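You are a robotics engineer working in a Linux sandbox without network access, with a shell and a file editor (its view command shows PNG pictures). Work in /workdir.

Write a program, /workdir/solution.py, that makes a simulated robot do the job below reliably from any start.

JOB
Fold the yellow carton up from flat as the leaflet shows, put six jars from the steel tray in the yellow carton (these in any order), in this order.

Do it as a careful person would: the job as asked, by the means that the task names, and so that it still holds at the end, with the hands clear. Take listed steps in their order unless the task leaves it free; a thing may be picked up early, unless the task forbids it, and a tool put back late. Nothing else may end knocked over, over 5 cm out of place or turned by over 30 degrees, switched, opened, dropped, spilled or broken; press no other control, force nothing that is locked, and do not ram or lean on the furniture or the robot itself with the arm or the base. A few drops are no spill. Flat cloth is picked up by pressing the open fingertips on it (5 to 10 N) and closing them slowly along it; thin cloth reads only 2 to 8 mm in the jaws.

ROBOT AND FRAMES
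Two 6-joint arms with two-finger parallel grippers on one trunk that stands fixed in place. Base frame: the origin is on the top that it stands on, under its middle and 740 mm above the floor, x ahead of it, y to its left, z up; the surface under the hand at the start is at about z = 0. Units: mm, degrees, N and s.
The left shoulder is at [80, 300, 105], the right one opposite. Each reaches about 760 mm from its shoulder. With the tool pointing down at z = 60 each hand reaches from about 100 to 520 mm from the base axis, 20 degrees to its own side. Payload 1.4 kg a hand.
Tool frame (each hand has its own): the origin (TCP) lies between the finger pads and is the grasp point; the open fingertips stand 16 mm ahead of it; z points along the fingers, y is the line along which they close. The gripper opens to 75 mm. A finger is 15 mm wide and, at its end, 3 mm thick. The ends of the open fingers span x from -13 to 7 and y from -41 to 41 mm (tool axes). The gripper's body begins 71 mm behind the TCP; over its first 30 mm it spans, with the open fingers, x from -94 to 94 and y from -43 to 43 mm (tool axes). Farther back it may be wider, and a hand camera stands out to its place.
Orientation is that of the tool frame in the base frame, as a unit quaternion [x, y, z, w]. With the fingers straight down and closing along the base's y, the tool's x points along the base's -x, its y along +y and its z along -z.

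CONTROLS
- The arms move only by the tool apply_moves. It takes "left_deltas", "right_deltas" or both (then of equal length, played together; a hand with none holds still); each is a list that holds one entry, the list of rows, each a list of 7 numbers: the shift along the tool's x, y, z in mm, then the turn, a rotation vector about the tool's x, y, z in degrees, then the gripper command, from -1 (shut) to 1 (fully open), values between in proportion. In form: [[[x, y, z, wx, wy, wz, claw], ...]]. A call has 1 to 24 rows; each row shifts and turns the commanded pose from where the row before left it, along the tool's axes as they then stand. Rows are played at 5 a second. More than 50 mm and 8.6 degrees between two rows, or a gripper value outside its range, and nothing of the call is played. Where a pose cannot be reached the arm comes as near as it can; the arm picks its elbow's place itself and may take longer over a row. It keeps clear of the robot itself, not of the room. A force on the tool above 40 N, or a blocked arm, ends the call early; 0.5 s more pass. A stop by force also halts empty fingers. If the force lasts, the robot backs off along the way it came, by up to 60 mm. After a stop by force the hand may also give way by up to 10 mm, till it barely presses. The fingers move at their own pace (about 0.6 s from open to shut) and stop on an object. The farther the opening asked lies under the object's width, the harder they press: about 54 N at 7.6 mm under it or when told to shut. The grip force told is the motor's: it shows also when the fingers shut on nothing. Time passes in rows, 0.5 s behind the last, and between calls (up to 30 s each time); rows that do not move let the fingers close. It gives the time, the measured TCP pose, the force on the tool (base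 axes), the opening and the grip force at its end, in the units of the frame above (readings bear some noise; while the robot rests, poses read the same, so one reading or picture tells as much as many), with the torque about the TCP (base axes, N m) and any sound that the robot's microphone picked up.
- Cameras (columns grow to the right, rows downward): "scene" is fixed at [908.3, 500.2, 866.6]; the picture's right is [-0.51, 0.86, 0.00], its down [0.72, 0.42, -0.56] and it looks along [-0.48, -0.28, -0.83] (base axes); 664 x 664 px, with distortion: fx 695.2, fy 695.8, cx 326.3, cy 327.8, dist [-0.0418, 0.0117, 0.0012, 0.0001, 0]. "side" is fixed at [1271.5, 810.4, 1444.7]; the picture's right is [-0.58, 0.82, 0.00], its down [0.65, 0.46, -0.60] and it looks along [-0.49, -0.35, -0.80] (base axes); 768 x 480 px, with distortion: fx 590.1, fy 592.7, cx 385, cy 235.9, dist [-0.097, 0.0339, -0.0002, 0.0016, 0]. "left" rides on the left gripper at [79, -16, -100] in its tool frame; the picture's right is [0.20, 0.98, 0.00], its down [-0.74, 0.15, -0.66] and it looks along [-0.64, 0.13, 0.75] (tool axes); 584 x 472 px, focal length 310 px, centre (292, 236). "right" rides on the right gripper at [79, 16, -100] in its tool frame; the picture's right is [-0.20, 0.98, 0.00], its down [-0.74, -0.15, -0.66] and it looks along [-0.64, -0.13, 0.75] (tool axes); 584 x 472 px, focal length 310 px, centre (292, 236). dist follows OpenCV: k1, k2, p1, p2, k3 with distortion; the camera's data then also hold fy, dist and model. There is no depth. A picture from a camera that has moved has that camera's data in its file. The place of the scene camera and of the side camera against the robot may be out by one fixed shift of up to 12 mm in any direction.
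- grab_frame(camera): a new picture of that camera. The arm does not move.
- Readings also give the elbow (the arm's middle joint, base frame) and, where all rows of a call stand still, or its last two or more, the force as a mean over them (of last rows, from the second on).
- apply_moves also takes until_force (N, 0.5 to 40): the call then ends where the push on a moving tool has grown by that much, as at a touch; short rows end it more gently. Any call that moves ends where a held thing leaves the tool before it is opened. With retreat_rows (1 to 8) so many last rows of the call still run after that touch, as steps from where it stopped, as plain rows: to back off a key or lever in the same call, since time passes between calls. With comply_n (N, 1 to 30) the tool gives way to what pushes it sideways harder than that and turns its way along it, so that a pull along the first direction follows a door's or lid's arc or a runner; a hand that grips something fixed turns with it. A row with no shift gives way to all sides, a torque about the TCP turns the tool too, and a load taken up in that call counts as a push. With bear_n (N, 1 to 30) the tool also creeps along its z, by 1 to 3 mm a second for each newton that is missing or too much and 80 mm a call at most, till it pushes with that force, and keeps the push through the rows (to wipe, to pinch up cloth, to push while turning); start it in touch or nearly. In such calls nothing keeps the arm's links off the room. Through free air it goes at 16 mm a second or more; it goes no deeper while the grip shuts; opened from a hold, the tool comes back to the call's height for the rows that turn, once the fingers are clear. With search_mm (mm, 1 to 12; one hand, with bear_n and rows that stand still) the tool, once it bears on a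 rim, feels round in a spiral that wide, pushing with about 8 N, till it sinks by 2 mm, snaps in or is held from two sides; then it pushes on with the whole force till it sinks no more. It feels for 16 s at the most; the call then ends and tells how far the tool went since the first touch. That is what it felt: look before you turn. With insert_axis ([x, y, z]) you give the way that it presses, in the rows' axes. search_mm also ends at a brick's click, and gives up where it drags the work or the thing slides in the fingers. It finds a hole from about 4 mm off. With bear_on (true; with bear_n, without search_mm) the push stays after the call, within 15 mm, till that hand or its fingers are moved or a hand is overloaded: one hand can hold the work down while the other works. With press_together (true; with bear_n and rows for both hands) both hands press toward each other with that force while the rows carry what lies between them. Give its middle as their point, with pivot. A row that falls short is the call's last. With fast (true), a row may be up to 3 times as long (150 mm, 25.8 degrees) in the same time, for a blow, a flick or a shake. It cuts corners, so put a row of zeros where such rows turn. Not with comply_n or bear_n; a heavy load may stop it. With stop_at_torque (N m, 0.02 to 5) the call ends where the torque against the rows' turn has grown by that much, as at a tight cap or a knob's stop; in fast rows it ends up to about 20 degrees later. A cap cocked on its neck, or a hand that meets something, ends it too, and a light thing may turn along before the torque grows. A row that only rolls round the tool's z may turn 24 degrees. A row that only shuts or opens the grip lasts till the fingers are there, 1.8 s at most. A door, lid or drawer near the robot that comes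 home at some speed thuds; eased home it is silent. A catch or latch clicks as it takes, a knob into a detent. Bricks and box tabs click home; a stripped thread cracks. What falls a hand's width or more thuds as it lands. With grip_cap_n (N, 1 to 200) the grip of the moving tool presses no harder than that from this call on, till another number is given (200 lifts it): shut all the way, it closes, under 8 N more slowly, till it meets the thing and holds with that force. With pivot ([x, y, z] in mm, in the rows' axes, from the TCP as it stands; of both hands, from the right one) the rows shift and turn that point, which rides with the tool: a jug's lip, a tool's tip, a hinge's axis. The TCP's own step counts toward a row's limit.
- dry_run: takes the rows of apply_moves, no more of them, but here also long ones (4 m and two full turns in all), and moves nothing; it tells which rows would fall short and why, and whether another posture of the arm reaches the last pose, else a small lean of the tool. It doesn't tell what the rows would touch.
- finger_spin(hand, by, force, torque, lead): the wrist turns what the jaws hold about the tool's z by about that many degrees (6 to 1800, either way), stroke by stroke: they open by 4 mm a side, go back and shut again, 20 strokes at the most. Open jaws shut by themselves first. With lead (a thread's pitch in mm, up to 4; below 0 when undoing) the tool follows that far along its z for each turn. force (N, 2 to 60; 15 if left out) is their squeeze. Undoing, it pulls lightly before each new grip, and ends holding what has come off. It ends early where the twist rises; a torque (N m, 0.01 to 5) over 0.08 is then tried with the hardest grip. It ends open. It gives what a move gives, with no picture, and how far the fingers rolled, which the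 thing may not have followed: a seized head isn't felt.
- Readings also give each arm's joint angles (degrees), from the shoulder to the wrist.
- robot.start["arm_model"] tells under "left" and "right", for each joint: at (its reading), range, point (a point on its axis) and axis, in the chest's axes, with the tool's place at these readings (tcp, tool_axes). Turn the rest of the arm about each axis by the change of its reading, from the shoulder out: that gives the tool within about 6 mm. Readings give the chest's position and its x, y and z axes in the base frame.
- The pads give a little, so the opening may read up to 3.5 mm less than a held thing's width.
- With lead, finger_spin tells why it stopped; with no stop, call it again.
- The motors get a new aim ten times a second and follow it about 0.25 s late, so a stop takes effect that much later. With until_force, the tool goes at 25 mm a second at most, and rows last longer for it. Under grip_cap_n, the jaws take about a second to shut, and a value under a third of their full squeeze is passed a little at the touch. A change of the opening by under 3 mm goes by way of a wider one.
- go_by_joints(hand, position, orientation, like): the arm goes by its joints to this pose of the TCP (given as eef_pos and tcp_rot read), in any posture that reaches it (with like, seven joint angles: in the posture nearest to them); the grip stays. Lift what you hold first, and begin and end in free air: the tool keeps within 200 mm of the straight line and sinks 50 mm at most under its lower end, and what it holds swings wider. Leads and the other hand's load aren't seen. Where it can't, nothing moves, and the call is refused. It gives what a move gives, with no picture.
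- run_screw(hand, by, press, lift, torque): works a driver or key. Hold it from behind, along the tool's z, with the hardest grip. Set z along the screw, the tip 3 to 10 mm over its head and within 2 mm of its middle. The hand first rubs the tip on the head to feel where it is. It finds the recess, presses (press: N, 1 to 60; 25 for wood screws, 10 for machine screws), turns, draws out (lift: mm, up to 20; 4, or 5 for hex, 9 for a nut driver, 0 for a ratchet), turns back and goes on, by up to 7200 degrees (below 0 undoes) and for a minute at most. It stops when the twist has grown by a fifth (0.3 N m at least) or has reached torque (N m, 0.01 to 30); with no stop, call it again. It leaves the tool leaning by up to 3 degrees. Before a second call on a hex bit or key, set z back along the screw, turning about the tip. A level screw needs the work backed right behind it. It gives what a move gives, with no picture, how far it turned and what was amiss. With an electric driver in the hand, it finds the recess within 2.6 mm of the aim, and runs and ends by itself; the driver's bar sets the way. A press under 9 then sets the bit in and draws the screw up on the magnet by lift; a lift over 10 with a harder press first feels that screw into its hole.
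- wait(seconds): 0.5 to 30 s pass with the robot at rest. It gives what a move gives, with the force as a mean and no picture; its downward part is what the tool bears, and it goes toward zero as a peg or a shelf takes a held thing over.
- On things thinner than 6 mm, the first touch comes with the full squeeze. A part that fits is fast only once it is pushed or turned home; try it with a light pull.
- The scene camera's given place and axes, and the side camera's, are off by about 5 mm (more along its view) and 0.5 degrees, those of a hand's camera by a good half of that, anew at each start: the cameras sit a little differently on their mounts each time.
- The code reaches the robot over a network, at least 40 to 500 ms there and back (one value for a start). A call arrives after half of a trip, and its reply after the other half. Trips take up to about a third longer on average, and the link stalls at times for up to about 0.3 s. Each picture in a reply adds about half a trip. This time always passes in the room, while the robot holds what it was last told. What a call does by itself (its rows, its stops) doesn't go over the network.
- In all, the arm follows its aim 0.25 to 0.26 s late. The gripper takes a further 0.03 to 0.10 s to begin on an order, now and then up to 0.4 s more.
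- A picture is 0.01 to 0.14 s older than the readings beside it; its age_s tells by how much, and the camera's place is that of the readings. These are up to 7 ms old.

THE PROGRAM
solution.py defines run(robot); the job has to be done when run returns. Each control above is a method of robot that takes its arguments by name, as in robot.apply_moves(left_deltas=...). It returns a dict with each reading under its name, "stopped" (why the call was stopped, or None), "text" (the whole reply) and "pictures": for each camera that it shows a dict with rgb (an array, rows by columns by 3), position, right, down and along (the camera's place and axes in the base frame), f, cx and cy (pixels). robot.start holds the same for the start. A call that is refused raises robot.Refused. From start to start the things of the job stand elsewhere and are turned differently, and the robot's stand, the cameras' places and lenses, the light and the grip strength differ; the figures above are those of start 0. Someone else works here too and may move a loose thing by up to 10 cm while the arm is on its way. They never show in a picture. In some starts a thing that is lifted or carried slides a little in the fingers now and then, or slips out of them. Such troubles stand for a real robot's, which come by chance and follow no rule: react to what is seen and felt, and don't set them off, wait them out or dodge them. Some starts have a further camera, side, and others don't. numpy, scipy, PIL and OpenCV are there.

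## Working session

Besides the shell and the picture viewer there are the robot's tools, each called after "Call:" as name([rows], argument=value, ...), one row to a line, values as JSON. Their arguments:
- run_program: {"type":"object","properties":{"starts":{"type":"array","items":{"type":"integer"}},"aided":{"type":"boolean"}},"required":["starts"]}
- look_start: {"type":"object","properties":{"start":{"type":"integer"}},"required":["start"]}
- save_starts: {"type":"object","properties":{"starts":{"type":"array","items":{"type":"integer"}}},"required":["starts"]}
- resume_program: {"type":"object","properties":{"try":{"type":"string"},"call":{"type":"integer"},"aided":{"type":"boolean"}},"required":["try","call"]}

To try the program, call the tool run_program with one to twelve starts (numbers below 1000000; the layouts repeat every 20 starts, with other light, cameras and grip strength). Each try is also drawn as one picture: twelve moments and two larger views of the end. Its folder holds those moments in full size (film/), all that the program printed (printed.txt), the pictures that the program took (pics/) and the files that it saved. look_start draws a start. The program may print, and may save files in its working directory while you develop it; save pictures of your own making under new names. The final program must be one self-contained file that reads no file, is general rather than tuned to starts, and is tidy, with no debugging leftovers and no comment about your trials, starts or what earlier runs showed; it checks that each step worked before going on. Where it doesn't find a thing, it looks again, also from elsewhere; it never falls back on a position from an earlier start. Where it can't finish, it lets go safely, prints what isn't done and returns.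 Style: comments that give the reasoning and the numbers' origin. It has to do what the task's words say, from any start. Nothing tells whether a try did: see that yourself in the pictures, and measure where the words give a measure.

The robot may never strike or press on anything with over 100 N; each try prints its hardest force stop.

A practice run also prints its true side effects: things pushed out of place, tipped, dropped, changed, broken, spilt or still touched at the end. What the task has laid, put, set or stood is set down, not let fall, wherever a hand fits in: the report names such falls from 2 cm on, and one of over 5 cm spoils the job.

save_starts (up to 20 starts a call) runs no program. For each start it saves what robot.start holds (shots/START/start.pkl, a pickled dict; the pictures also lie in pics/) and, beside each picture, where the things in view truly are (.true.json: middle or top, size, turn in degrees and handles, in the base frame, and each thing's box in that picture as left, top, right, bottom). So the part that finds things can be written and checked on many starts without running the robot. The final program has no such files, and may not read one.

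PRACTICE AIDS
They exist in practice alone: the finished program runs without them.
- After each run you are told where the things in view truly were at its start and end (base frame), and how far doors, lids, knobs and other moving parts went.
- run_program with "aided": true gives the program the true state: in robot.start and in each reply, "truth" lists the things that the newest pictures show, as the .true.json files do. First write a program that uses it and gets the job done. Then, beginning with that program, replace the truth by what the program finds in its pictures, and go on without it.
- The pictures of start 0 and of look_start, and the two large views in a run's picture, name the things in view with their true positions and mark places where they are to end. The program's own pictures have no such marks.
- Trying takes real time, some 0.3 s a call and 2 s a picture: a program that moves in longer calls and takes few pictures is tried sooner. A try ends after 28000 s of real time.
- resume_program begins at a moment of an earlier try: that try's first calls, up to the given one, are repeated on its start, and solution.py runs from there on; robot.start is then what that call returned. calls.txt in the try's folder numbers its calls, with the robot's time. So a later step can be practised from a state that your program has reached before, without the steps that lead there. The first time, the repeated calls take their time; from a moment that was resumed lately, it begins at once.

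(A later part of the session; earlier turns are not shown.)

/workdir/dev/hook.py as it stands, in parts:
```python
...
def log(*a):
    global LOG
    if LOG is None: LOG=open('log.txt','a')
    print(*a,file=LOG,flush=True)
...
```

Call:
run_program(starts=[0,3,8,11,12], aided=true)

```text
start 0: the program ran to its end; ended at 484 s after 221 calls; force stops 0; side effects: none; picture: runs/026_start0/film.png
truly, at the start (base frame, mm): yellow carton middle [294.0, 211.0, 2.0], turned -158.0 degrees; jar middle [773.0, 209.0, 54.0], turned -154.0 degrees; jar middle [687.0, 199.0, 54.0], turned -170.0 degrees; jar middle [763.0, 296.0, 54.0], turned -162.0 degrees; jar middle [677.0, 286.0, 54.0], turned -179.0 degrees; jar middle [697.0, 112.0, 54.0], turned -165.0 degrees; jar middle [783.0, 122.0, 54.0], turned 173.0 degrees; yellow carton left outer wall middle [440.0, 270.0, 2.0], turned to 0.0 degrees (shut 90.0, open 0.0); yellow carton left wall top middle [467.0, 281.0, 2.0], turned to 0.0 degrees (shut 90.0, open 0.0); yellow carton left front ear middle [407.0, 382.0, 2.0], turned to 0.0 degrees (shut 90.0, open 0.0); yellow carton left inner wall middle [495.0, 292.0, 2.0], turned to 0.0 degrees (shut 90.0, open 0.0); yellow carton front wall middle [249.0, 320.0, 2.0], turned to 0.0 degrees (shut 90.0, open 0.0); yellow carton left back ear middle [495.0, 166.0, 2.0], turned to 0.0 degrees (shut 90.0, open 0.0); leaflet middle [344.0, -99.0, 133.0], turned -178.0 degrees; yellow carton back wall middle [338.0, 101.0, 2.0], turned to 0.0 degrees (shut 90.0, open 0.0); yellow carton right outer wall middle [148.0, 151.0, 2.0], turned to 0.0 degrees (shut 90.0, open 0.0)
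truly, at the end (base frame, mm): yellow carton middle [339.0, 224.0, 2.0], turned -105.0 degrees; jar middle [271.0, 164.0, 53.0], turned 177.0 degrees; yellow carton inside top [342.0, 223.0, 3.0], turned -105.0 degrees; jar middle [294.0, 237.0, 53.0], turned 169.0 degrees; jar middle [309.0, 309.0, 53.0], turned -122.0 degrees; jar middle [373.0, 214.0, 53.0], turned -176.0 degrees; jar middle [352.0, 140.0, 53.0], turned -124.0 degrees; jar middle [391.0, 288.0, 53.0], turned 139.0 degrees; leaflet middle [344.0, -99.0, 133.0], turned -178.0 degrees; yellow carton front wall middle [249.0, 249.0, 28.0], turned to 86.0 degrees (shut 90.0, open 0.0); yellow carton left front ear middle [323.0, 361.0, 30.0], turned to 89.7 degrees (shut 90.0, open 0.0); yellow carton left wall top middle [373.0, 347.0, 55.0], turned to 80.6 degrees (shut 90.0, open 0.0); yellow carton left inner wall middle [372.0, 343.0, 30.0], turned to 98.5 degrees (shut 90.0, open 0.0); yellow carton left outer wall middle [373.0, 350.0, 28.0], turned to 89.5 degrees (shut 90.0, open 0.0); yellow carton right front ear middle [255.0, 115.0, 30.0], turned to 89.7 degrees (shut 90.0, open 0.0); yellow carton left back ear middle [422.0, 333.0, 29.0], turned to 89.7 degrees (shut 90.0, open 0.0)
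truly, parts that move: yellow carton left outer wall turns from 90 (shut) to 0 (open) degrees: 0 at the start, 0 to 92.7 on the way, 89.5 at the end; yellow carton left wall top turns from 90 (shut) to 0 (open) degrees: 0 at the start, 0 to 84.5 on the way, 80.6 at the end; yellow carton left front ear turns from 90 (shut) to 0 (open) degrees: 0 at the start, -0.7 to 154 on the way, 89.7 at the end; yellow carton left inner wall turns from 90 (shut) to 0 (open) degrees: 0 at the start, 0 to 109 on the way, 98.5 at the end; yellow carton front wall turns from 90 (shut) to 0 (open) degrees: 0 at the start, 0 to 134.7 on the way, 86 at the end; yellow carton left back ear turns from 90 (shut) to 0 (open) degrees: 0 at the start, -0.7 to 154 on the way, 89.7 at the end; yellow carton back wall turns from 90 (shut) to 0 (open) degrees: 0 at the start, 0 to 134.6 on the way, 87.2 at the end; yellow carton right outer wall turns from 90 (shut) to 0 (open) degrees: 0 at the start, 0 to 92.5 on the way, 89.5 at the end

start 3: the program ran to its end; ended at 581 s after 264 calls; force stops 0; side effects: none; picture: runs/026_start3/film.png
truly, at the start (base frame, mm): yellow carton middle [315.0, 213.0, 2.0], turned -161.0 degrees; jar middle [757.0, 192.0, 54.0], turned 8.0 degrees; yellow carton inside top [316.0, 210.0, 3.0], turned -161.0 degrees; jar middle [664.0, 272.0, 54.0], turned -9.0 degrees; jar middle [750.0, 279.0, 54.0], turned 13.0 degrees; jar middle [765.0, 104.0, 54.0], turned -1.0 degrees; jar middle [672.0, 184.0, 54.0], turned 24.0 degrees; jar middle [680.0, 96.0, 54.0], turned 16.0 degrees; yellow carton left outer wall middle [464.0, 264.0, 2.0], turned to 0.0 degrees (shut 90.0, open 0.0); yellow carton left front ear middle [438.0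, 378.0, 2.0], turned to 0.0 degrees (shut 90.0, open 0.0); yellow carton left wall top middle [493.0, 273.0, 2.0], turned to 0.0 degrees (shut 90.0, open 0.0); yellow carton left inner wall middle [520.0, 282.0, 2.0], turned to 0.0 degrees (shut 90.0, open 0.0); yellow carton front wall middle [277.0, 325.0, 2.0], turned to 0.0 degrees (shut 90.0, open 0.0); leaflet middle [394.0, -113.0, 133.0], turned 173.0 degrees; yellow carton left back ear middle [512.0, 157.0, 2.0], turned to 0.0 degrees (shut 90.0, open 0.0); yellow carton back wall middle [353.0, 101.0, 2.0], turned to 0.0 degrees (shut 90.0, open 0.0)
truly, at the end (base frame, mm): yellow carton middle [343.0, 241.0, 2.0], turned -89.0 degrees; jar middle [306.0, 241.0, 53.0], turned 19.0 degrees; yellow carton inside top [347.0, 241.0, 3.0], turned -89.0 degrees; jar middle [300.0, 321.0, 53.0], turned 2.0 degrees; jar middle [298.0, 165.0, 53.0], turned 1.0 degrees; jar middle [380.0, 323.0, 53.0], turned 22.0 degrees; jar middle [380.0, 244.0, 53.0], turned 31.0 degrees; jar middle [384.0, 165.0, 53.0], turned 30.0 degrees; leaflet middle [394.0, -117.0, 133.0], turned 173.0 degrees; yellow carton left front ear middle [290.0, 368.0, 30.0], turned to 89.7 degrees (shut 90.0, open 0.0); yellow carton front wall middle [250.0, 239.0, 28.0], turned to 86.0 degrees (shut 90.0, open 0.0); yellow carton left wall top middle [342.0, 368.0, 56.0], turned to 74.2 degrees (shut 90.0, open 0.0); yellow carton left inner wall middle [342.0, 364.0, 30.0], turned to 104.7 degrees (shut 90.0, open 0.0); yellow carton left outer wall middle [342.0, 371.0, 28.0], turned to 89.7 degrees (shut 90.0, open 0.0); yellow carton left back ear middle [392.0, 369.0, 27.0], turned to 89.7 degrees (shut 90.0, open 0.0); yellow carton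 right front ear middle [293.0, 112.0, 30.0], turned to 89.7 degrees (shut 90.0, open 0.0)
truly, parts that move: yellow carton left outer wall turns from 90 (shut) to 0 (open) degrees: 0 at the start, 0 to 91.6 on the way, 89.7 at the end; yellow carton left front ear turns from 90 (shut) to 0 (open) degrees: 0 at the start, -3.2 to 148.7 on the way, 89.7 at the end; yellow carton left wall top turns from 90 (shut) to 0 (open) degrees: 0 at the start, 0 to 81.8 on the way, 74.2 at the end; yellow carton left inner wall turns from 90 (shut) to 0 (open) degrees: 0 at the start, 0 to 109.8 on the way, 104.7 at the end; yellow carton front wall turns from 90 (shut) to 0 (open) degrees: 0 at the start, 0 to 136.9 on the way, 86 at the end; yellow carton left back ear turns from 90 (shut) to 0 (open) degrees: 0 at the start, -4.6 to 156.3 on the way, 89.7 at the end; yellow carton back wall turns from 90 (shut) to 0 (open) degrees: 0 at the start, -0.1 to 137.8 on the way, 89.1 at the end; yellow carton right outer wall turns from 90 (shut) to 0 (open) degrees: 0 at the start, -0.1 to 90.5 on the way, 89.5 at the end

start 8: the program ran to its end; ended at 360 s after 171 calls; force stops 3, the hardest at 40 N; side effects: none; picture: runs/026_start8/film.png
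truly, at the start (base frame, mm): yellow carton middle [293.0, 197.0, 2.0], turned 179.0 degrees; jar middle [710.0, 294.0, 54.0], turned 161.0 degrees; yellow carton inside top [293.0, 193.0, 3.0], turned 179.0 degrees; jar middle [794.0, 275.0, 54.0], turned 178.0 degrees; jar middle [755.0, 104.0, 54.0], turned 153.0 degrees; jar middle [691.0, 208.0, 54.0], turned 170.0 degrees; jar middle [775.0, 189.0, 54.0], turned -174.0 degrees; jar middle [671.0, 123.0, 54.0], turned 175.0 degrees; yellow carton left front ear middle [464.0, 311.0, 2.0], turned to 0.0 degrees (shut 90.0, open 0.0); yellow carton front wall middle [295.0, 315.0, 2.0], turned to 0.0 degrees (shut 90.0, open 0.0); yellow carton left outer wall middle [450.0, 194.0, 2.0], turned to 0.0 degrees (shut 90.0, open 0.0); yellow carton left wall top middle [480.0, 194.0, 2.0], turned to 0.0 degrees (shut 90.0, open 0.0); leaflet middle [362.0, -116.0, 133.0], turned -178.0 degrees; yellow carton left inner wall middle [510.0, 193.0, 2.0], turned to 0.0 degrees (shut 90.0, open 0.0); yellow carton left back ear middle [460.0, 77.0, 2.0], turned to 0.0 degrees (shut 90.0, open 0.0); yellow carton back wall middle [291.0, 79.0, 2.0], turned to 0.0 degrees (shut 90.0, open 0.0)
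truly, at the end (base frame, mm): yellow carton middle [389.0, 143.0, 2.0], turned -90.0 degrees; jar middle [710.0, 294.0, 54.0], turned 161.0 degrees; yellow carton inside top [393.0, 143.0, 3.0], turned -90.0 degrees; jar middle [794.0, 275.0, 54.0], turned 178.0 degrees; jar middle [755.0, 104.0, 54.0], turned 153.0 degrees; jar middle [691.0, 208.0, 54.0], turned 170.0 degrees; jar middle [775.0, 189.0, 54.0], turned -174.0 degrees; jar middle [671.0, 123.0, 54.0], turned 175.0 degrees; yellow carton left front ear middle [332.0, 276.0, 36.0], turned to 82.1 degrees (shut 90.0, open 0.0); yellow carton left inner wall middle [389.0, 317.0, 69.0], turned to 39.0 degrees (shut 90.0, open 0.0); yellow carton left outer wall middle [389.0, 293.0, 20.0], turned to 42.4 degrees (shut 90.0, open 0.0); yellow carton left wall top middle [389.0, 315.0, 40.0], turned to 8.6 degrees (shut 90.0, open 0.0); yellow carton left back ear middle [455.0, 277.0, 42.0], turned to 80.4 degrees (shut 90.0, open 0.0); yellow carton front wall middle [292.0, 143.0, 27.0], turned to 76.7 degrees (shut 90.0, open 0.0); yellow carton back wall middle [493.0, 143.0, 26.0], turned to 64.2 degrees (shut 90.0, open 0.0); leaflet middle [362.0, -117.0, 133.0], turned -178.0 degrees
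truly, parts that move: yellow carton left front ear turns from 90 (shut) to 0 (open) degrees: 0 at the start, -2.9 to 150.3 on the way, 82.1 at the end; yellow carton front wall turns from 90 (shut) to 0 (open) degrees: 0 at the start, 0 to 136.7 on the way, 76.7 at the end; yellow carton left outer wall turns from 90 (shut) to 0 (open) degrees: 0 at the start, 0 to 92.2 on the way, 42.4 at the end; yellow carton left wall top turns from 90 (shut) to 0 (open) degrees: 0 at the start, -0.2 to 20 on the way, 8.6 at the end; yellow carton left inner wall turns from 90 (shut) to 0 (open) degrees: 0 at the start, 0 to 103.1 on the way, 39 at the end; yellow carton left back ear turns from 90 (shut) to 0 (open) degrees: 0 at the start, -1.3 to 148.5 on the way, 80.4 at the end; yellow carton back wall turns from 90 (shut) to 0 (open) degrees: 0 at the start, -0.1 to 136.2 on the way, 64.2 at the end; yellow carton right outer wall turns from 90 (shut) to 0 (open) degrees: 0 at the start, 0 to 87.1 on the way, 44.1 at the end

start 11: the program ran to its end; ended at 441 s after 180 calls; force stops 2, the hardest at 46 N; side effects: none; picture: runs/026_start11/film.png
truly, at the start (base frame, mm): yellow carton middle [290.0, 155.0, 2.0], turned -172.0 degrees; jar middle [609.0, 82.0, 54.0], turned -99.0 degrees; yellow carton inside top [290.0, 151.0, 3.0], turned -172.0 degrees; jar middle [697.0, 77.0, 54.0], turned -90.0 degrees; jar middle [789.0, 158.0, 54.0], turned -107.0 degrees; jar middle [784.0, 72.0, 54.0], turned -85.0 degrees; jar middle [613.0, 168.0, 54.0], turned -82.0 degrees; jar middle [701.0, 163.0, 54.0], turned -74.0 degrees; yellow carton left front ear middle [440.0, 295.0, 2.0], turned to 0.0 degrees (shut 90.0, open 0.0); yellow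 carton left outer wall middle [445.0, 178.0, 2.0], turned to 0.0 degrees (shut 90.0, open 0.0); yellow carton front wall middle [273.0, 272.0, 2.0], turned to 0.0 degrees (shut 90.0, open 0.0); yellow carton left wall top middle [475.0, 182.0, 2.0], turned to 0.0 degrees (shut 90.0, open 0.0); yellow carton left inner wall middle [504.0, 186.0, 2.0], turned to 0.0 degrees (shut 90.0, open 0.0); leaflet middle [360.0, -102.0, 133.0], turned 180.0 degrees; yellow carton left back ear middle [474.0, 64.0, 2.0], turned to 0.0 degrees (shut 90.0, open 0.0); yellow carton back wall middle [307.0, 38.0, 2.0], turned to 0.0 degrees (shut 90.0, open 0.0)
truly, at the end (base frame, mm): yellow carton middle [333.0, 191.0, 2.0], turned -87.0 degrees; jar middle [609.0, 82.0, 54.0], turned -99.0 degrees; yellow carton inside top [337.0, 192.0, 3.0], turned -87.0 degrees; jar middle [697.0, 77.0, 54.0], turned -90.0 degrees; jar middle [789.0, 158.0, 54.0], turned -107.0 degrees; jar middle [784.0, 72.0, 54.0], turned -85.0 degrees; jar middle [613.0, 168.0, 54.0], turned -82.0 degrees; jar middle [701.0, 163.0, 54.0], turned -74.0 degrees; yellow carton left inner wall middle [327.0, 332.0, 62.0], turned to 70.8 degrees (shut 90.0, open 0.0); yellow carton left wall top middle [326.0, 355.0, 47.0], turned to 30.7 degrees (shut 90.0, open 0.0); yellow carton left outer wall middle [327.0, 339.0, 23.0], turned to 52.0 degrees (shut 90.0, open 0.0); yellow carton left back ear middle [381.0, 324.0, 31.0], turned to 85.4 degrees (shut 90.0, open 0.0); yellow carton left front ear middle [274.0, 321.0, 31.0], turned to 83.4 degrees (shut 90.0, open 0.0); yellow carton back wall middle [428.0, 196.0, 28.0], turned to 83.7 degrees (shut 90.0, open 0.0); yellow carton front wall middle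 [239.0, 187.0, 28.0], turned to 83.4 degrees (shut 90.0, open 0.0); leaflet middle [360.0, -102.0, 133.0], turned 180.0 degrees
truly, parts that move: yellow carton left front ear turns from 90 (shut) to 0 (open) degrees: 0 at the start, -10.3 to 150.6 on the way, 83.4 at the end; yellow carton left outer wall turns from 90 (shut) to 0 (open) degrees: 0 at the start, -0.7 to 90.6 on the way, 52 at the end; yellow carton front wall turns from 90 (shut) to 0 (open) degrees: 0 at the start, 0 to 141.1 on the way, 83.4 at the end; yellow carton left wall top turns from 90 (shut) to 0 (open) degrees: 0 at the start, 0 to 60.2 on the way, 30.7 at the end; yellow carton left inner wall turns from 90 (shut) to 0 (open) degrees: 0 at the start, 0 to 123 on the way, 70.8 at the end; yellow carton left back ear turns from 90 (shut) to 0 (open) degrees: 0 at the start, -11.1 to 153.3 on the way, 85.4 at the end; yellow carton back wall turns from 90 (shut) to 0 (open) degrees: 0 at the start, -0.1 to 141.5 on the way, 83.7 at the end; yellow carton right outer wall turns from 90 (shut) to 0 (open) degrees: 0 at the start, -0.1 to 91.4 on the way, 44.8 at the end

start 12: the program ran to its end; ended at 409 s after 176 calls; force stops 0; side effects: none; picture: runs/026_start12/film.png
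truly, at the start (base frame, mm): yellow carton middle [310.0, 212.0, 2.0], turned 174.0 degrees; jar middle [713.0, 252.0, 54.0], turned -170.0 degrees; yellow carton inside top [309.0, 208.0, 3.0], turned 174.0 degrees; jar middle [625.0, 77.0, 54.0], turned -173.0 degrees; jar middle [627.0, 253.0, 54.0], turned 173.0 degrees; jar middle [626.0, 165.0, 54.0], turned -178.0 degrees; jar middle [712.0, 164.0, 54.0], turned -162.0 degrees; jar middle [711.0, 76.0, 54.0], turned 165.0 degrees; yellow carton front wall middle [321.0, 330.0, 2.0], turned to 0.0 degrees (shut 90.0, open 0.0); yellow carton left front ear middle [489.0, 312.0, 2.0], turned to 0.0 degrees (shut 90.0, open 0.0); yellow carton left outer wall middle [466.0, 197.0, 2.0], turned to 0.0 degrees (shut 90.0, open 0.0); yellow carton left wall top middle [496.0, 194.0, 2.0], turned to 0.0 degrees (shut 90.0, open 0.0); yellow carton left inner wall middle [525.0, 191.0, 2.0], turned to 0.0 degrees (shut 90.0, open 0.0); leaflet middle [315.0, -97.0, 133.0], turned -174.0 degrees; yellow carton back wall middle [298.0, 95.0, 2.0], turned to 0.0 degrees (shut 90.0, open 0.0); yellow carton left back ear middle [466.0, 80.0, 2.0], turned to 0.0 degrees (shut 90.0, open 0.0)
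truly, at the end (base frame, mm): yellow carton middle [395.0, 870.0, -673.0], turned 99.0 degrees; jar middle [713.0, 252.0, 54.0], turned -170.0 degrees; yellow carton inside top [399.0, 871.0, -675.0], turned 99.0 degrees; jar middle [625.0, 77.0, 54.0], turned -173.0 degrees; jar middle [627.0, 253.0, 54.0], turned 173.0 degrees; jar middle [626.0, 165.0, 54.0], turned -178.0 degrees; jar middle [712.0, 164.0, 54.0], turned -162.0 degrees; jar middle [711.0, 76.0, 54.0], turned 165.0 degrees; leaflet middle [317.0, -119.0, 133.0], turned -175.0 degrees
truly, parts that move: yellow carton front wall turns from 90 (shut) to 0 (open) degrees: 0 at the start, 0 to 140.5 on the way, 85.9 at the end; yellow carton left front ear turns from 90 (shut) to 0 (open) degrees: 0 at the start, -9 to 155.4 on the way, 89.7 at the end; yellow carton left outer wall turns from 90 (shut) to 0 (open) degrees: 0 at the start, 0 to 91.9 on the way, 89.5 at the end; yellow carton left wall top turns from 90 (shut) to 0 (open) degrees: 0 at the start, 0 to 80.8 on the way, 80.1 at the end; yellow carton left inner wall turns from 90 (shut) to 0 (open) degrees: 0 at the start, 0 to 114.1 on the way, 99 at the end; yellow carton back wall turns from 90 (shut) to 0 (open) degrees: 0 at the start, -0.1 to 140.6 on the way, 88.7 at the end; yellow carton left back ear turns from 90 (shut) to 0 (open) degrees: 0 at the start, -0.8 to 144 on the way, 89.7 at the end; yellow carton right outer wall turns from 90 (shut) to 0 (open) degrees: 0 at the start, -0.1 to 91.8 on the way, 53.8 at the end
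```

```bash
cd /workdir; cat > L <<'E'
#!/bin/bash
# L start [from] [to] [width]: log of the latest run of that start, calls from..to
d=$(ls -d /workdir/runs/${R:-*}_start$1 | tail -1)
awk -v a=${2:-0} -v b=${3:-9999} '{ if ($1 ~ /^[0-9]+$/) n=$1; if (n>=a && n<=b) print }' $d/log.txt | cut -c1-${4:-200} | sed 's/  */ /g; s/stopped in row/STOP/; s/(left hand): //; s/; the commanded.*//'
E
cat > S <<'E'
#!/bin/bash
# one-line story of each start of the latest run
r=${1:-$(ls /workdir/runs | tail -1 | cut -c1-3)}
python3 - $r <<'P'
import sys,glob,re
ab={'push':'P','carry':'C','raise_wall':'w','fold_ear':'e','lift_end':'l','lock_end':'k','draw_tray':'T','return_tray':'R','move_jar':'j','right_jar':'U'}
for d in sorted(glob.glob(f'/workdir/runs/{sys.argv[1]}_*')):
    o=''; 
    for l in open(d+'/log.txt'):
        w=l.split()
        if l.startswith('>>'): o+=' '+ab.get(w[1],w[1])+(re.search(r'@(\d+)',l)[1])
        elif 'TROUBLE' in l: o+='!('+' '.join(w[2:])[:40]+')'
        elif 'click' in l: o+='*'*l.count('click')
        elif 'stopped' in l: o+='~' if 'left the tool' in l else '#'
        elif 'heard' in l: o+='{'+l.split('heard:')[1].strip()[:12]+'}'
        elif w and w[0] in('DONE','FAIL','real','FOLDED'): o+=' '+(l.strip()[-100:])
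    print(d.split('/')[-1],o)
P
E
chmod +x L S; ./S; ./L 0 0 400 150 | grep -v '^[0-9]' | cut -c1-150 | head -120
```

```text
026_start0  w18 P18 w31 C31 e47 e55 C55 e70 e78 l86 l94 C94 k108 C108** k128 C128** FOLDED C148 T155 j161 j169 j177 j185 j195 j203 R213 DONE real 1318 cpu 68
026_start11  w18 P18 w31 C31 e46 e54 C54 e69 e77 l85 l93 C93 l105 l111 k119 C119~~ k142 k152## k167 k176!(the carton has been moved)  1336), ('each', 1327), ('until', 1213)] Trouble('an end is not locked (the carton has been moved)') real 1177 cpu 49
026_start12  w18 P18 w32 C32 e47 e55 C55 e70 e78 l86 C86 l100 C100 k115 C115** k135 k146 k156{thud}!(the carton is not to be made out)  1336), ('each', 1327), ('until', 1211), ('look', 1042)] Trouble('the carton is not to be made out') real 1137 cpu 51
026_start3  w35 P35 w49 C49 e64 e72 e80 C80 e95 l103 l111 l119 C119 k134 C134** k155~ k171 k181** FOLDED C195 T202 j208 j216 j224 j232 j240 j248 R256 DONE real 1479 cpu 66
026_start8  w18 P18 w32 C32 e47 e55 C55 e70 e78 l86 l94 C94 k108 C108# k131~# k147# k159 k166 FAIL [('fold', 1336), ('each', 1327), ('until', 1213)] Trouble('an end is not locked') real 981 cpu 49
 18 see [295,212,22] sh0.98 j6 moved[0,0,0] 0.4s err[1,1,0] 
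SURVEY [295.1 211.9 22.3] off [1.1 0.9 0. ] zero [ 0. -0.4 -0.1 -0. 0.7 -0.1] [ 0.1 0.1 -0.9] {'left': array([ 1.9, -1.7, -1.7, -0.4, -0.1, -0.2]
>> raise_wall w+ @18 cpu8
>> push @18 cpu8
 shove [100,51,0] [182,84,0]
 20 see [295,212,22] sh0.99 j6 moved[0,0,0] 0.4s err[0,0,0] 
 23 see [361,260,26] sh0.99 j6 moved[0,-2,-2] 0.4s err[0,1,0] 
 style 68 cost [359.]
 25 see [361,260,26] sh1.00 j6 moved[0,0,0] 0.4s err[0,1,0] 
 31 see [362,259,26] w+80 sh1.00 j6 moved[1,-1,0] 0.5s err[0,0,1] 
>> raise_wall w- @31 cpu14
>> carry @31 cpu15
 33 see [362,259,26] sh0.98 j6 moved[0,0,0] 0.4s err[0,0,1] 
 38 see [357,290,-134] sh0.89 j6 moved[-3,0,1] 0.4s err[0,1,1] 
 style 21 cost [150.]
 41 see [357,290,-134] sh0.88 j6 moved[0,0,0] 0.4s err[0,1,1] 
 47 see [358,288,-135] w+78 w-80 sh0.88 j6 moved[1,-2,-1] 0.4s err[0,0,0] 
>> fold_ear e++ @47 cpu21
 style 1 cost [0.]
 49 see [358,288,-135] sh0.90 j6 moved[0,0,0] 0.4s err[0,0,0] 
 55 see [377,284,-141] w+75 w-81 e++85 sh0.97 j6 moved[18,-4,-6] 0.4s err[0,0,0] 
>> fold_ear e-+ @55 cpu22
>> carry @55 cpu22
 57 see [377,284,-141] sh0.97 j6 moved[0,0,0] 0.3s err[0,0,0] 
 61 see [323,280,-75] sh1.00 j6 moved[3,0,0] 0.3s err[1,2,1] 
 style 4 cost [98.]
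 64 see [323,280,-75] sh1.00 j6 moved[0,0,0] 0.4s err[1,2,1] 
 70 see [332,275,-73] w+79 w-79 e++82 e-+82 sh0.98 j6 moved[8,-5,3] 0.4s err[0,2,0] 
>> fold_ear e-- @70 cpu27
 style 3 cost [2.]
 72 see [332,275,-73] sh0.99 j6 moved[0,0,0] 0.3s err[1,2,0] 
 78 see [327,264,-77] w+79 w-79 e++82 e-+84 e--84 sh0.99 j6 moved[-4,-11,-4] 0.3s err[1,1,0] 
>> fold_ear e+- @78 cpu28
 style 1 cost [0.]
 80 see [327,264,-77] sh1.00 j6 moved[0,0,0] 0.4s err[1,1,0] 
 86 see [314,270,-72] w+79 w-79 e++82 e+-84 e-+84 e--85 sh0.98 j6 moved[-14,6,5] 0.5s err[0,1,0] 
>> lift_end o- @86 cpu29
 style 12 cost [125.]
 88 see [314,270,-72] sh0.99 j6 moved[0,0,0] 0.4s err[1,1,0] 
 94 see [312,267,-73] w+79 w-77 e++80 e+-83 e-+85 e--86 o-54 sh0.99 j6 moved[-2,-3,-1] 0.4s err[2,1,0] 
>> lift_end o+ @94 cpu31
>> carry @94 cpu31
 96 see [312,267,-73] sh0.98 j6 moved[0,-1,0] 0.5s err[2,1,0] 
 100 see [392,276,-225] sh0.99 j6 moved[2,-4,0] 0.3s err[1,1,0] 
 style 10 cost [11.]
 102 see [392,276,-225] sh0.99 j6 moved[0,0,0] 0.3s err[1,0,0] 
 108 see [389,278,-226] w+78 w-77 e++83 e+-84 e-+84 e--83 o+52 o-49 sh1.00 j6 moved[-3,1,-1] 0.5s err[1,1,1] 
>> lock_end i+ @108 cpu35
>> carry @108 cpu35
 110 see [389,278,-226] sh0.99 j6 moved[0,0,0] 0.5s err[1,1,1] 
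 114 see [393,220,-270] sh0.98 j6 moved[3,0,0] 0.4s err[3,0,0] 
 style 9 cost [60.]
 116 see [393,220,-270] sh0.98 j6 moved[0,0,0] 0.4s err[3,0,0] 
 128 see [390,209,-270] w+84 w-85 e++85 e+-86 e-+84 e--84 o+88 t+80 i+100 o-48 sh0.97 j6 moved[-2,-12,0] 0.5s err[2,1,0] 
>> lock_end i- @128 cpu42
>> carry @128 cpu43
 130 see [390,208,-270] sh1.00 j6 moved[0,0,0] 0.4s err[2,0,0] 
 134 see [387,230,-293] sh0.99 j6 moved[-3,0,-1] 0.5s err[2,1,0] 
 style 2 cost [60.]
 136 see [387,230,-293] sh0.99 j6 moved[0,0,0] 0.5s err[2,1,0] 
 148 see [392,235,-294] w+87 w-88 e++86 e+-86 e-+83 e--84 o+88 t+79 i+100 o-91 t-78 i-98 sh0.99 j6 moved[5,6,-1] 0.5s err[2,0,0] e-+:-7 e--:-5
FOLDED
>> carry @148 cpu50
 150 see [392,235,-294] sh0.98 j6 moved[0,0,0] 0.4s err[2,0,0] e--:-5 jars [679,289][1,2] [689,202][1,2] [700,116][1,3] [763,299][-1,2] [774,211][0,
 154 see [341,225,-285] sh0.99 j6 moved[1,5,0] 0.4s err[1,0,0] e--:-5 jars [679,289][1,2] [689,202][1,2] [699,116][1,3] [763,299][-1,2] [774,211][-1
 155 see [341,225,-285] sh0.99 j6 moved[0,0,0] 0.5s err[1,0,0] e--:-5 jars [679,289][1,2] [689,202][1,2] [699,116][1,3] [763,299][-1,2] [774,211][-1
 tray [731,207,96] packed 0
>> draw_tray @155 cpu55
 shove [643,198,4] [508,183,4]
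 161 see [340,225,-285] sh0.87 j6 moved[-1,0,0] 0.5s err[0,1,0] e--:-5 jars [545,271][1,1] [630,280][-1,2] [639,193][0,1] [649,107][1,3] [558,182][0
 tray [597,189,96] packed 0
>> move_jar [545,271] @161 cpu58
 plan tilt 20 slot [299,237,87] top 160 0.1s
 169 see [341,225,-285] sh0.99 j6 moved[2,0,0] 0.5s err[1,0,0] e-+:-6 jars [554,183][1,1] [630,281][0,2] [639,193][0,1] [649,107][1,3] [564,97][1,3]
 tray [597,189,96] packed 1
>> move_jar [554,183] @169 cpu59
 plan tilt 25 slot [280,161,87] top 160 0.5s
 177 see [342,225,-285] sh0.99 j6 moved[0,0,0] 0.4s err[1,0,0] e-+:-5 e--:-5 jars [630,281][0,2] [640,194][1,2] [649,107][1,3] [564,97][1,3] [298,23
 tray [597,189,96] packed 2
>> move_jar [564,97] @177 cpu60
 plan tilt 30 slot [322,311,87] top 160 0.1s
 185 see [342,225,-285] sh0.99 j6 moved[0,0,0] 0.4s err[1,0,0] jars [630,281][0,2] [640,194][1,2] [649,107][1,3] [314,312][3,3] [276,167][3,2] [300
 tray [597,189,96] packed 3
>> move_jar [630,281] @185 cpu61
 plan tilt 35 slot [382,214,87] top 160 0.1s
 193 see [341,225,-285] sh0.98 j4 moved[0,0,0] 0.4s err[1,0,0] jars [640,194][1,2] [649,107][1,3] [313,311][2,1] [375,219][1,4]
 195 see [342,225,-285] sh0.99 j6 moved[0,0,0] 0.5s err[1,0,0] e-+:-5 jars [640,194][1,2] [649,107][1,3] [312,311][2,1] [376,217][2,2] [297,239][2,1
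 tray [597,189,96] packed 4
>> move_jar [640,194] @195 cpu63
 plan tilt 40 slot [361,139,87] top 160 0.1s
 203 see [341,225,-285] sh0.99 j6 moved[0,0,0] 0.4s err[1,0,0] e--:-5 jars [649,107][1,3] [313,311][2,1] [356,143][3,2] [375,217][1,2] [298,239][3,1
 tray [597,189,96] packed 5
>> move_jar [649,107] @203 cpu64
 plan tilt 45 slot [403,289,87] top 160 0.1s
 211 see [341,225,-285] sh0.99 j5 moved[0,0,0] 0.3s err[1,0,0] jars [376,218][2,3] [298,239][3,1] [396,290][3,1] [357,144][4,3] [275,167][3,2]
 213 see [341,225,-285] sh0.99 j6 moved[0,0,0] 0.3s err[1,0,0] jars [393,290][1,1] [312,311][2,1] [375,217][1,2] [355,143][2,2] [297,239][2,1] [274
 tray [597,189,96] packed 6
>> return_tray [731,207,96] @213 cpu65
 214 see [341,225,-285] sh0.99 j6 moved[0,0,0] 0.3s err[1,0,0] e-+:-5 jars [393,290][1,1] [312,311][2,1] [375,217][1,2] [355,143][2,2] [297,239][2,1
 tray [594,181,96] packed 6
 shove [502,171,4] [637,186,4]
 219 see [341,225,-285] sh0.99 j3 moved[-1,0,0] 0.3s err[1,0,0] e--:-5 jars [393,290][1,1] [313,311][2,1] [297,238][2,0]
 221 see [341,225,-285] sh0.99 j6 moved[1,0,0] 0.3s err[1,0,0] e-+:-5 jars [392,290][0,1] [312,311][2,1] [375,217][1,2] [355,143][2,2] [297,239][2,1
 tray [727,195,96] packed 6
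DONE
real 1318 cpu 68
```

```bash
cd /workdir && ls && wc -l src/*.py dev/*.py
```

```text
L
S
dev
mk.sh
pics
runs
shots
solution.py
src
src_old1
start0
v
   132 src/a_kin.py
   149 src/b_arm.py
   103 src/c_box.py
   170 src/d_plan.py
   373 src/e_see.py
   124 src/f_eyes.py
   446 src/g_fold.py
   210 src/h_jars.py
    12 src/i_main.py
    24 dev/cal1.py
    65 dev/cal2.py
    36 dev/cal3.py
     0 dev/e.py
    97 dev/hook.py
    23 dev/k.py
     8 dev/kp.py
   139 dev/lib0.py
    64 dev/mock.py
    21 dev/mont.py
    55 dev/p.py
    23 dev/r.py
    31 dev/t1.py
    17 dev/t2.py
    21 dev/t3.py
    11 dev/t4.py
    12 dev/t5.py
    16 dev/t6.py
     7 dev/t7.py
    16 dev/t8.py
    19 dev/top.py
  2424 total
```

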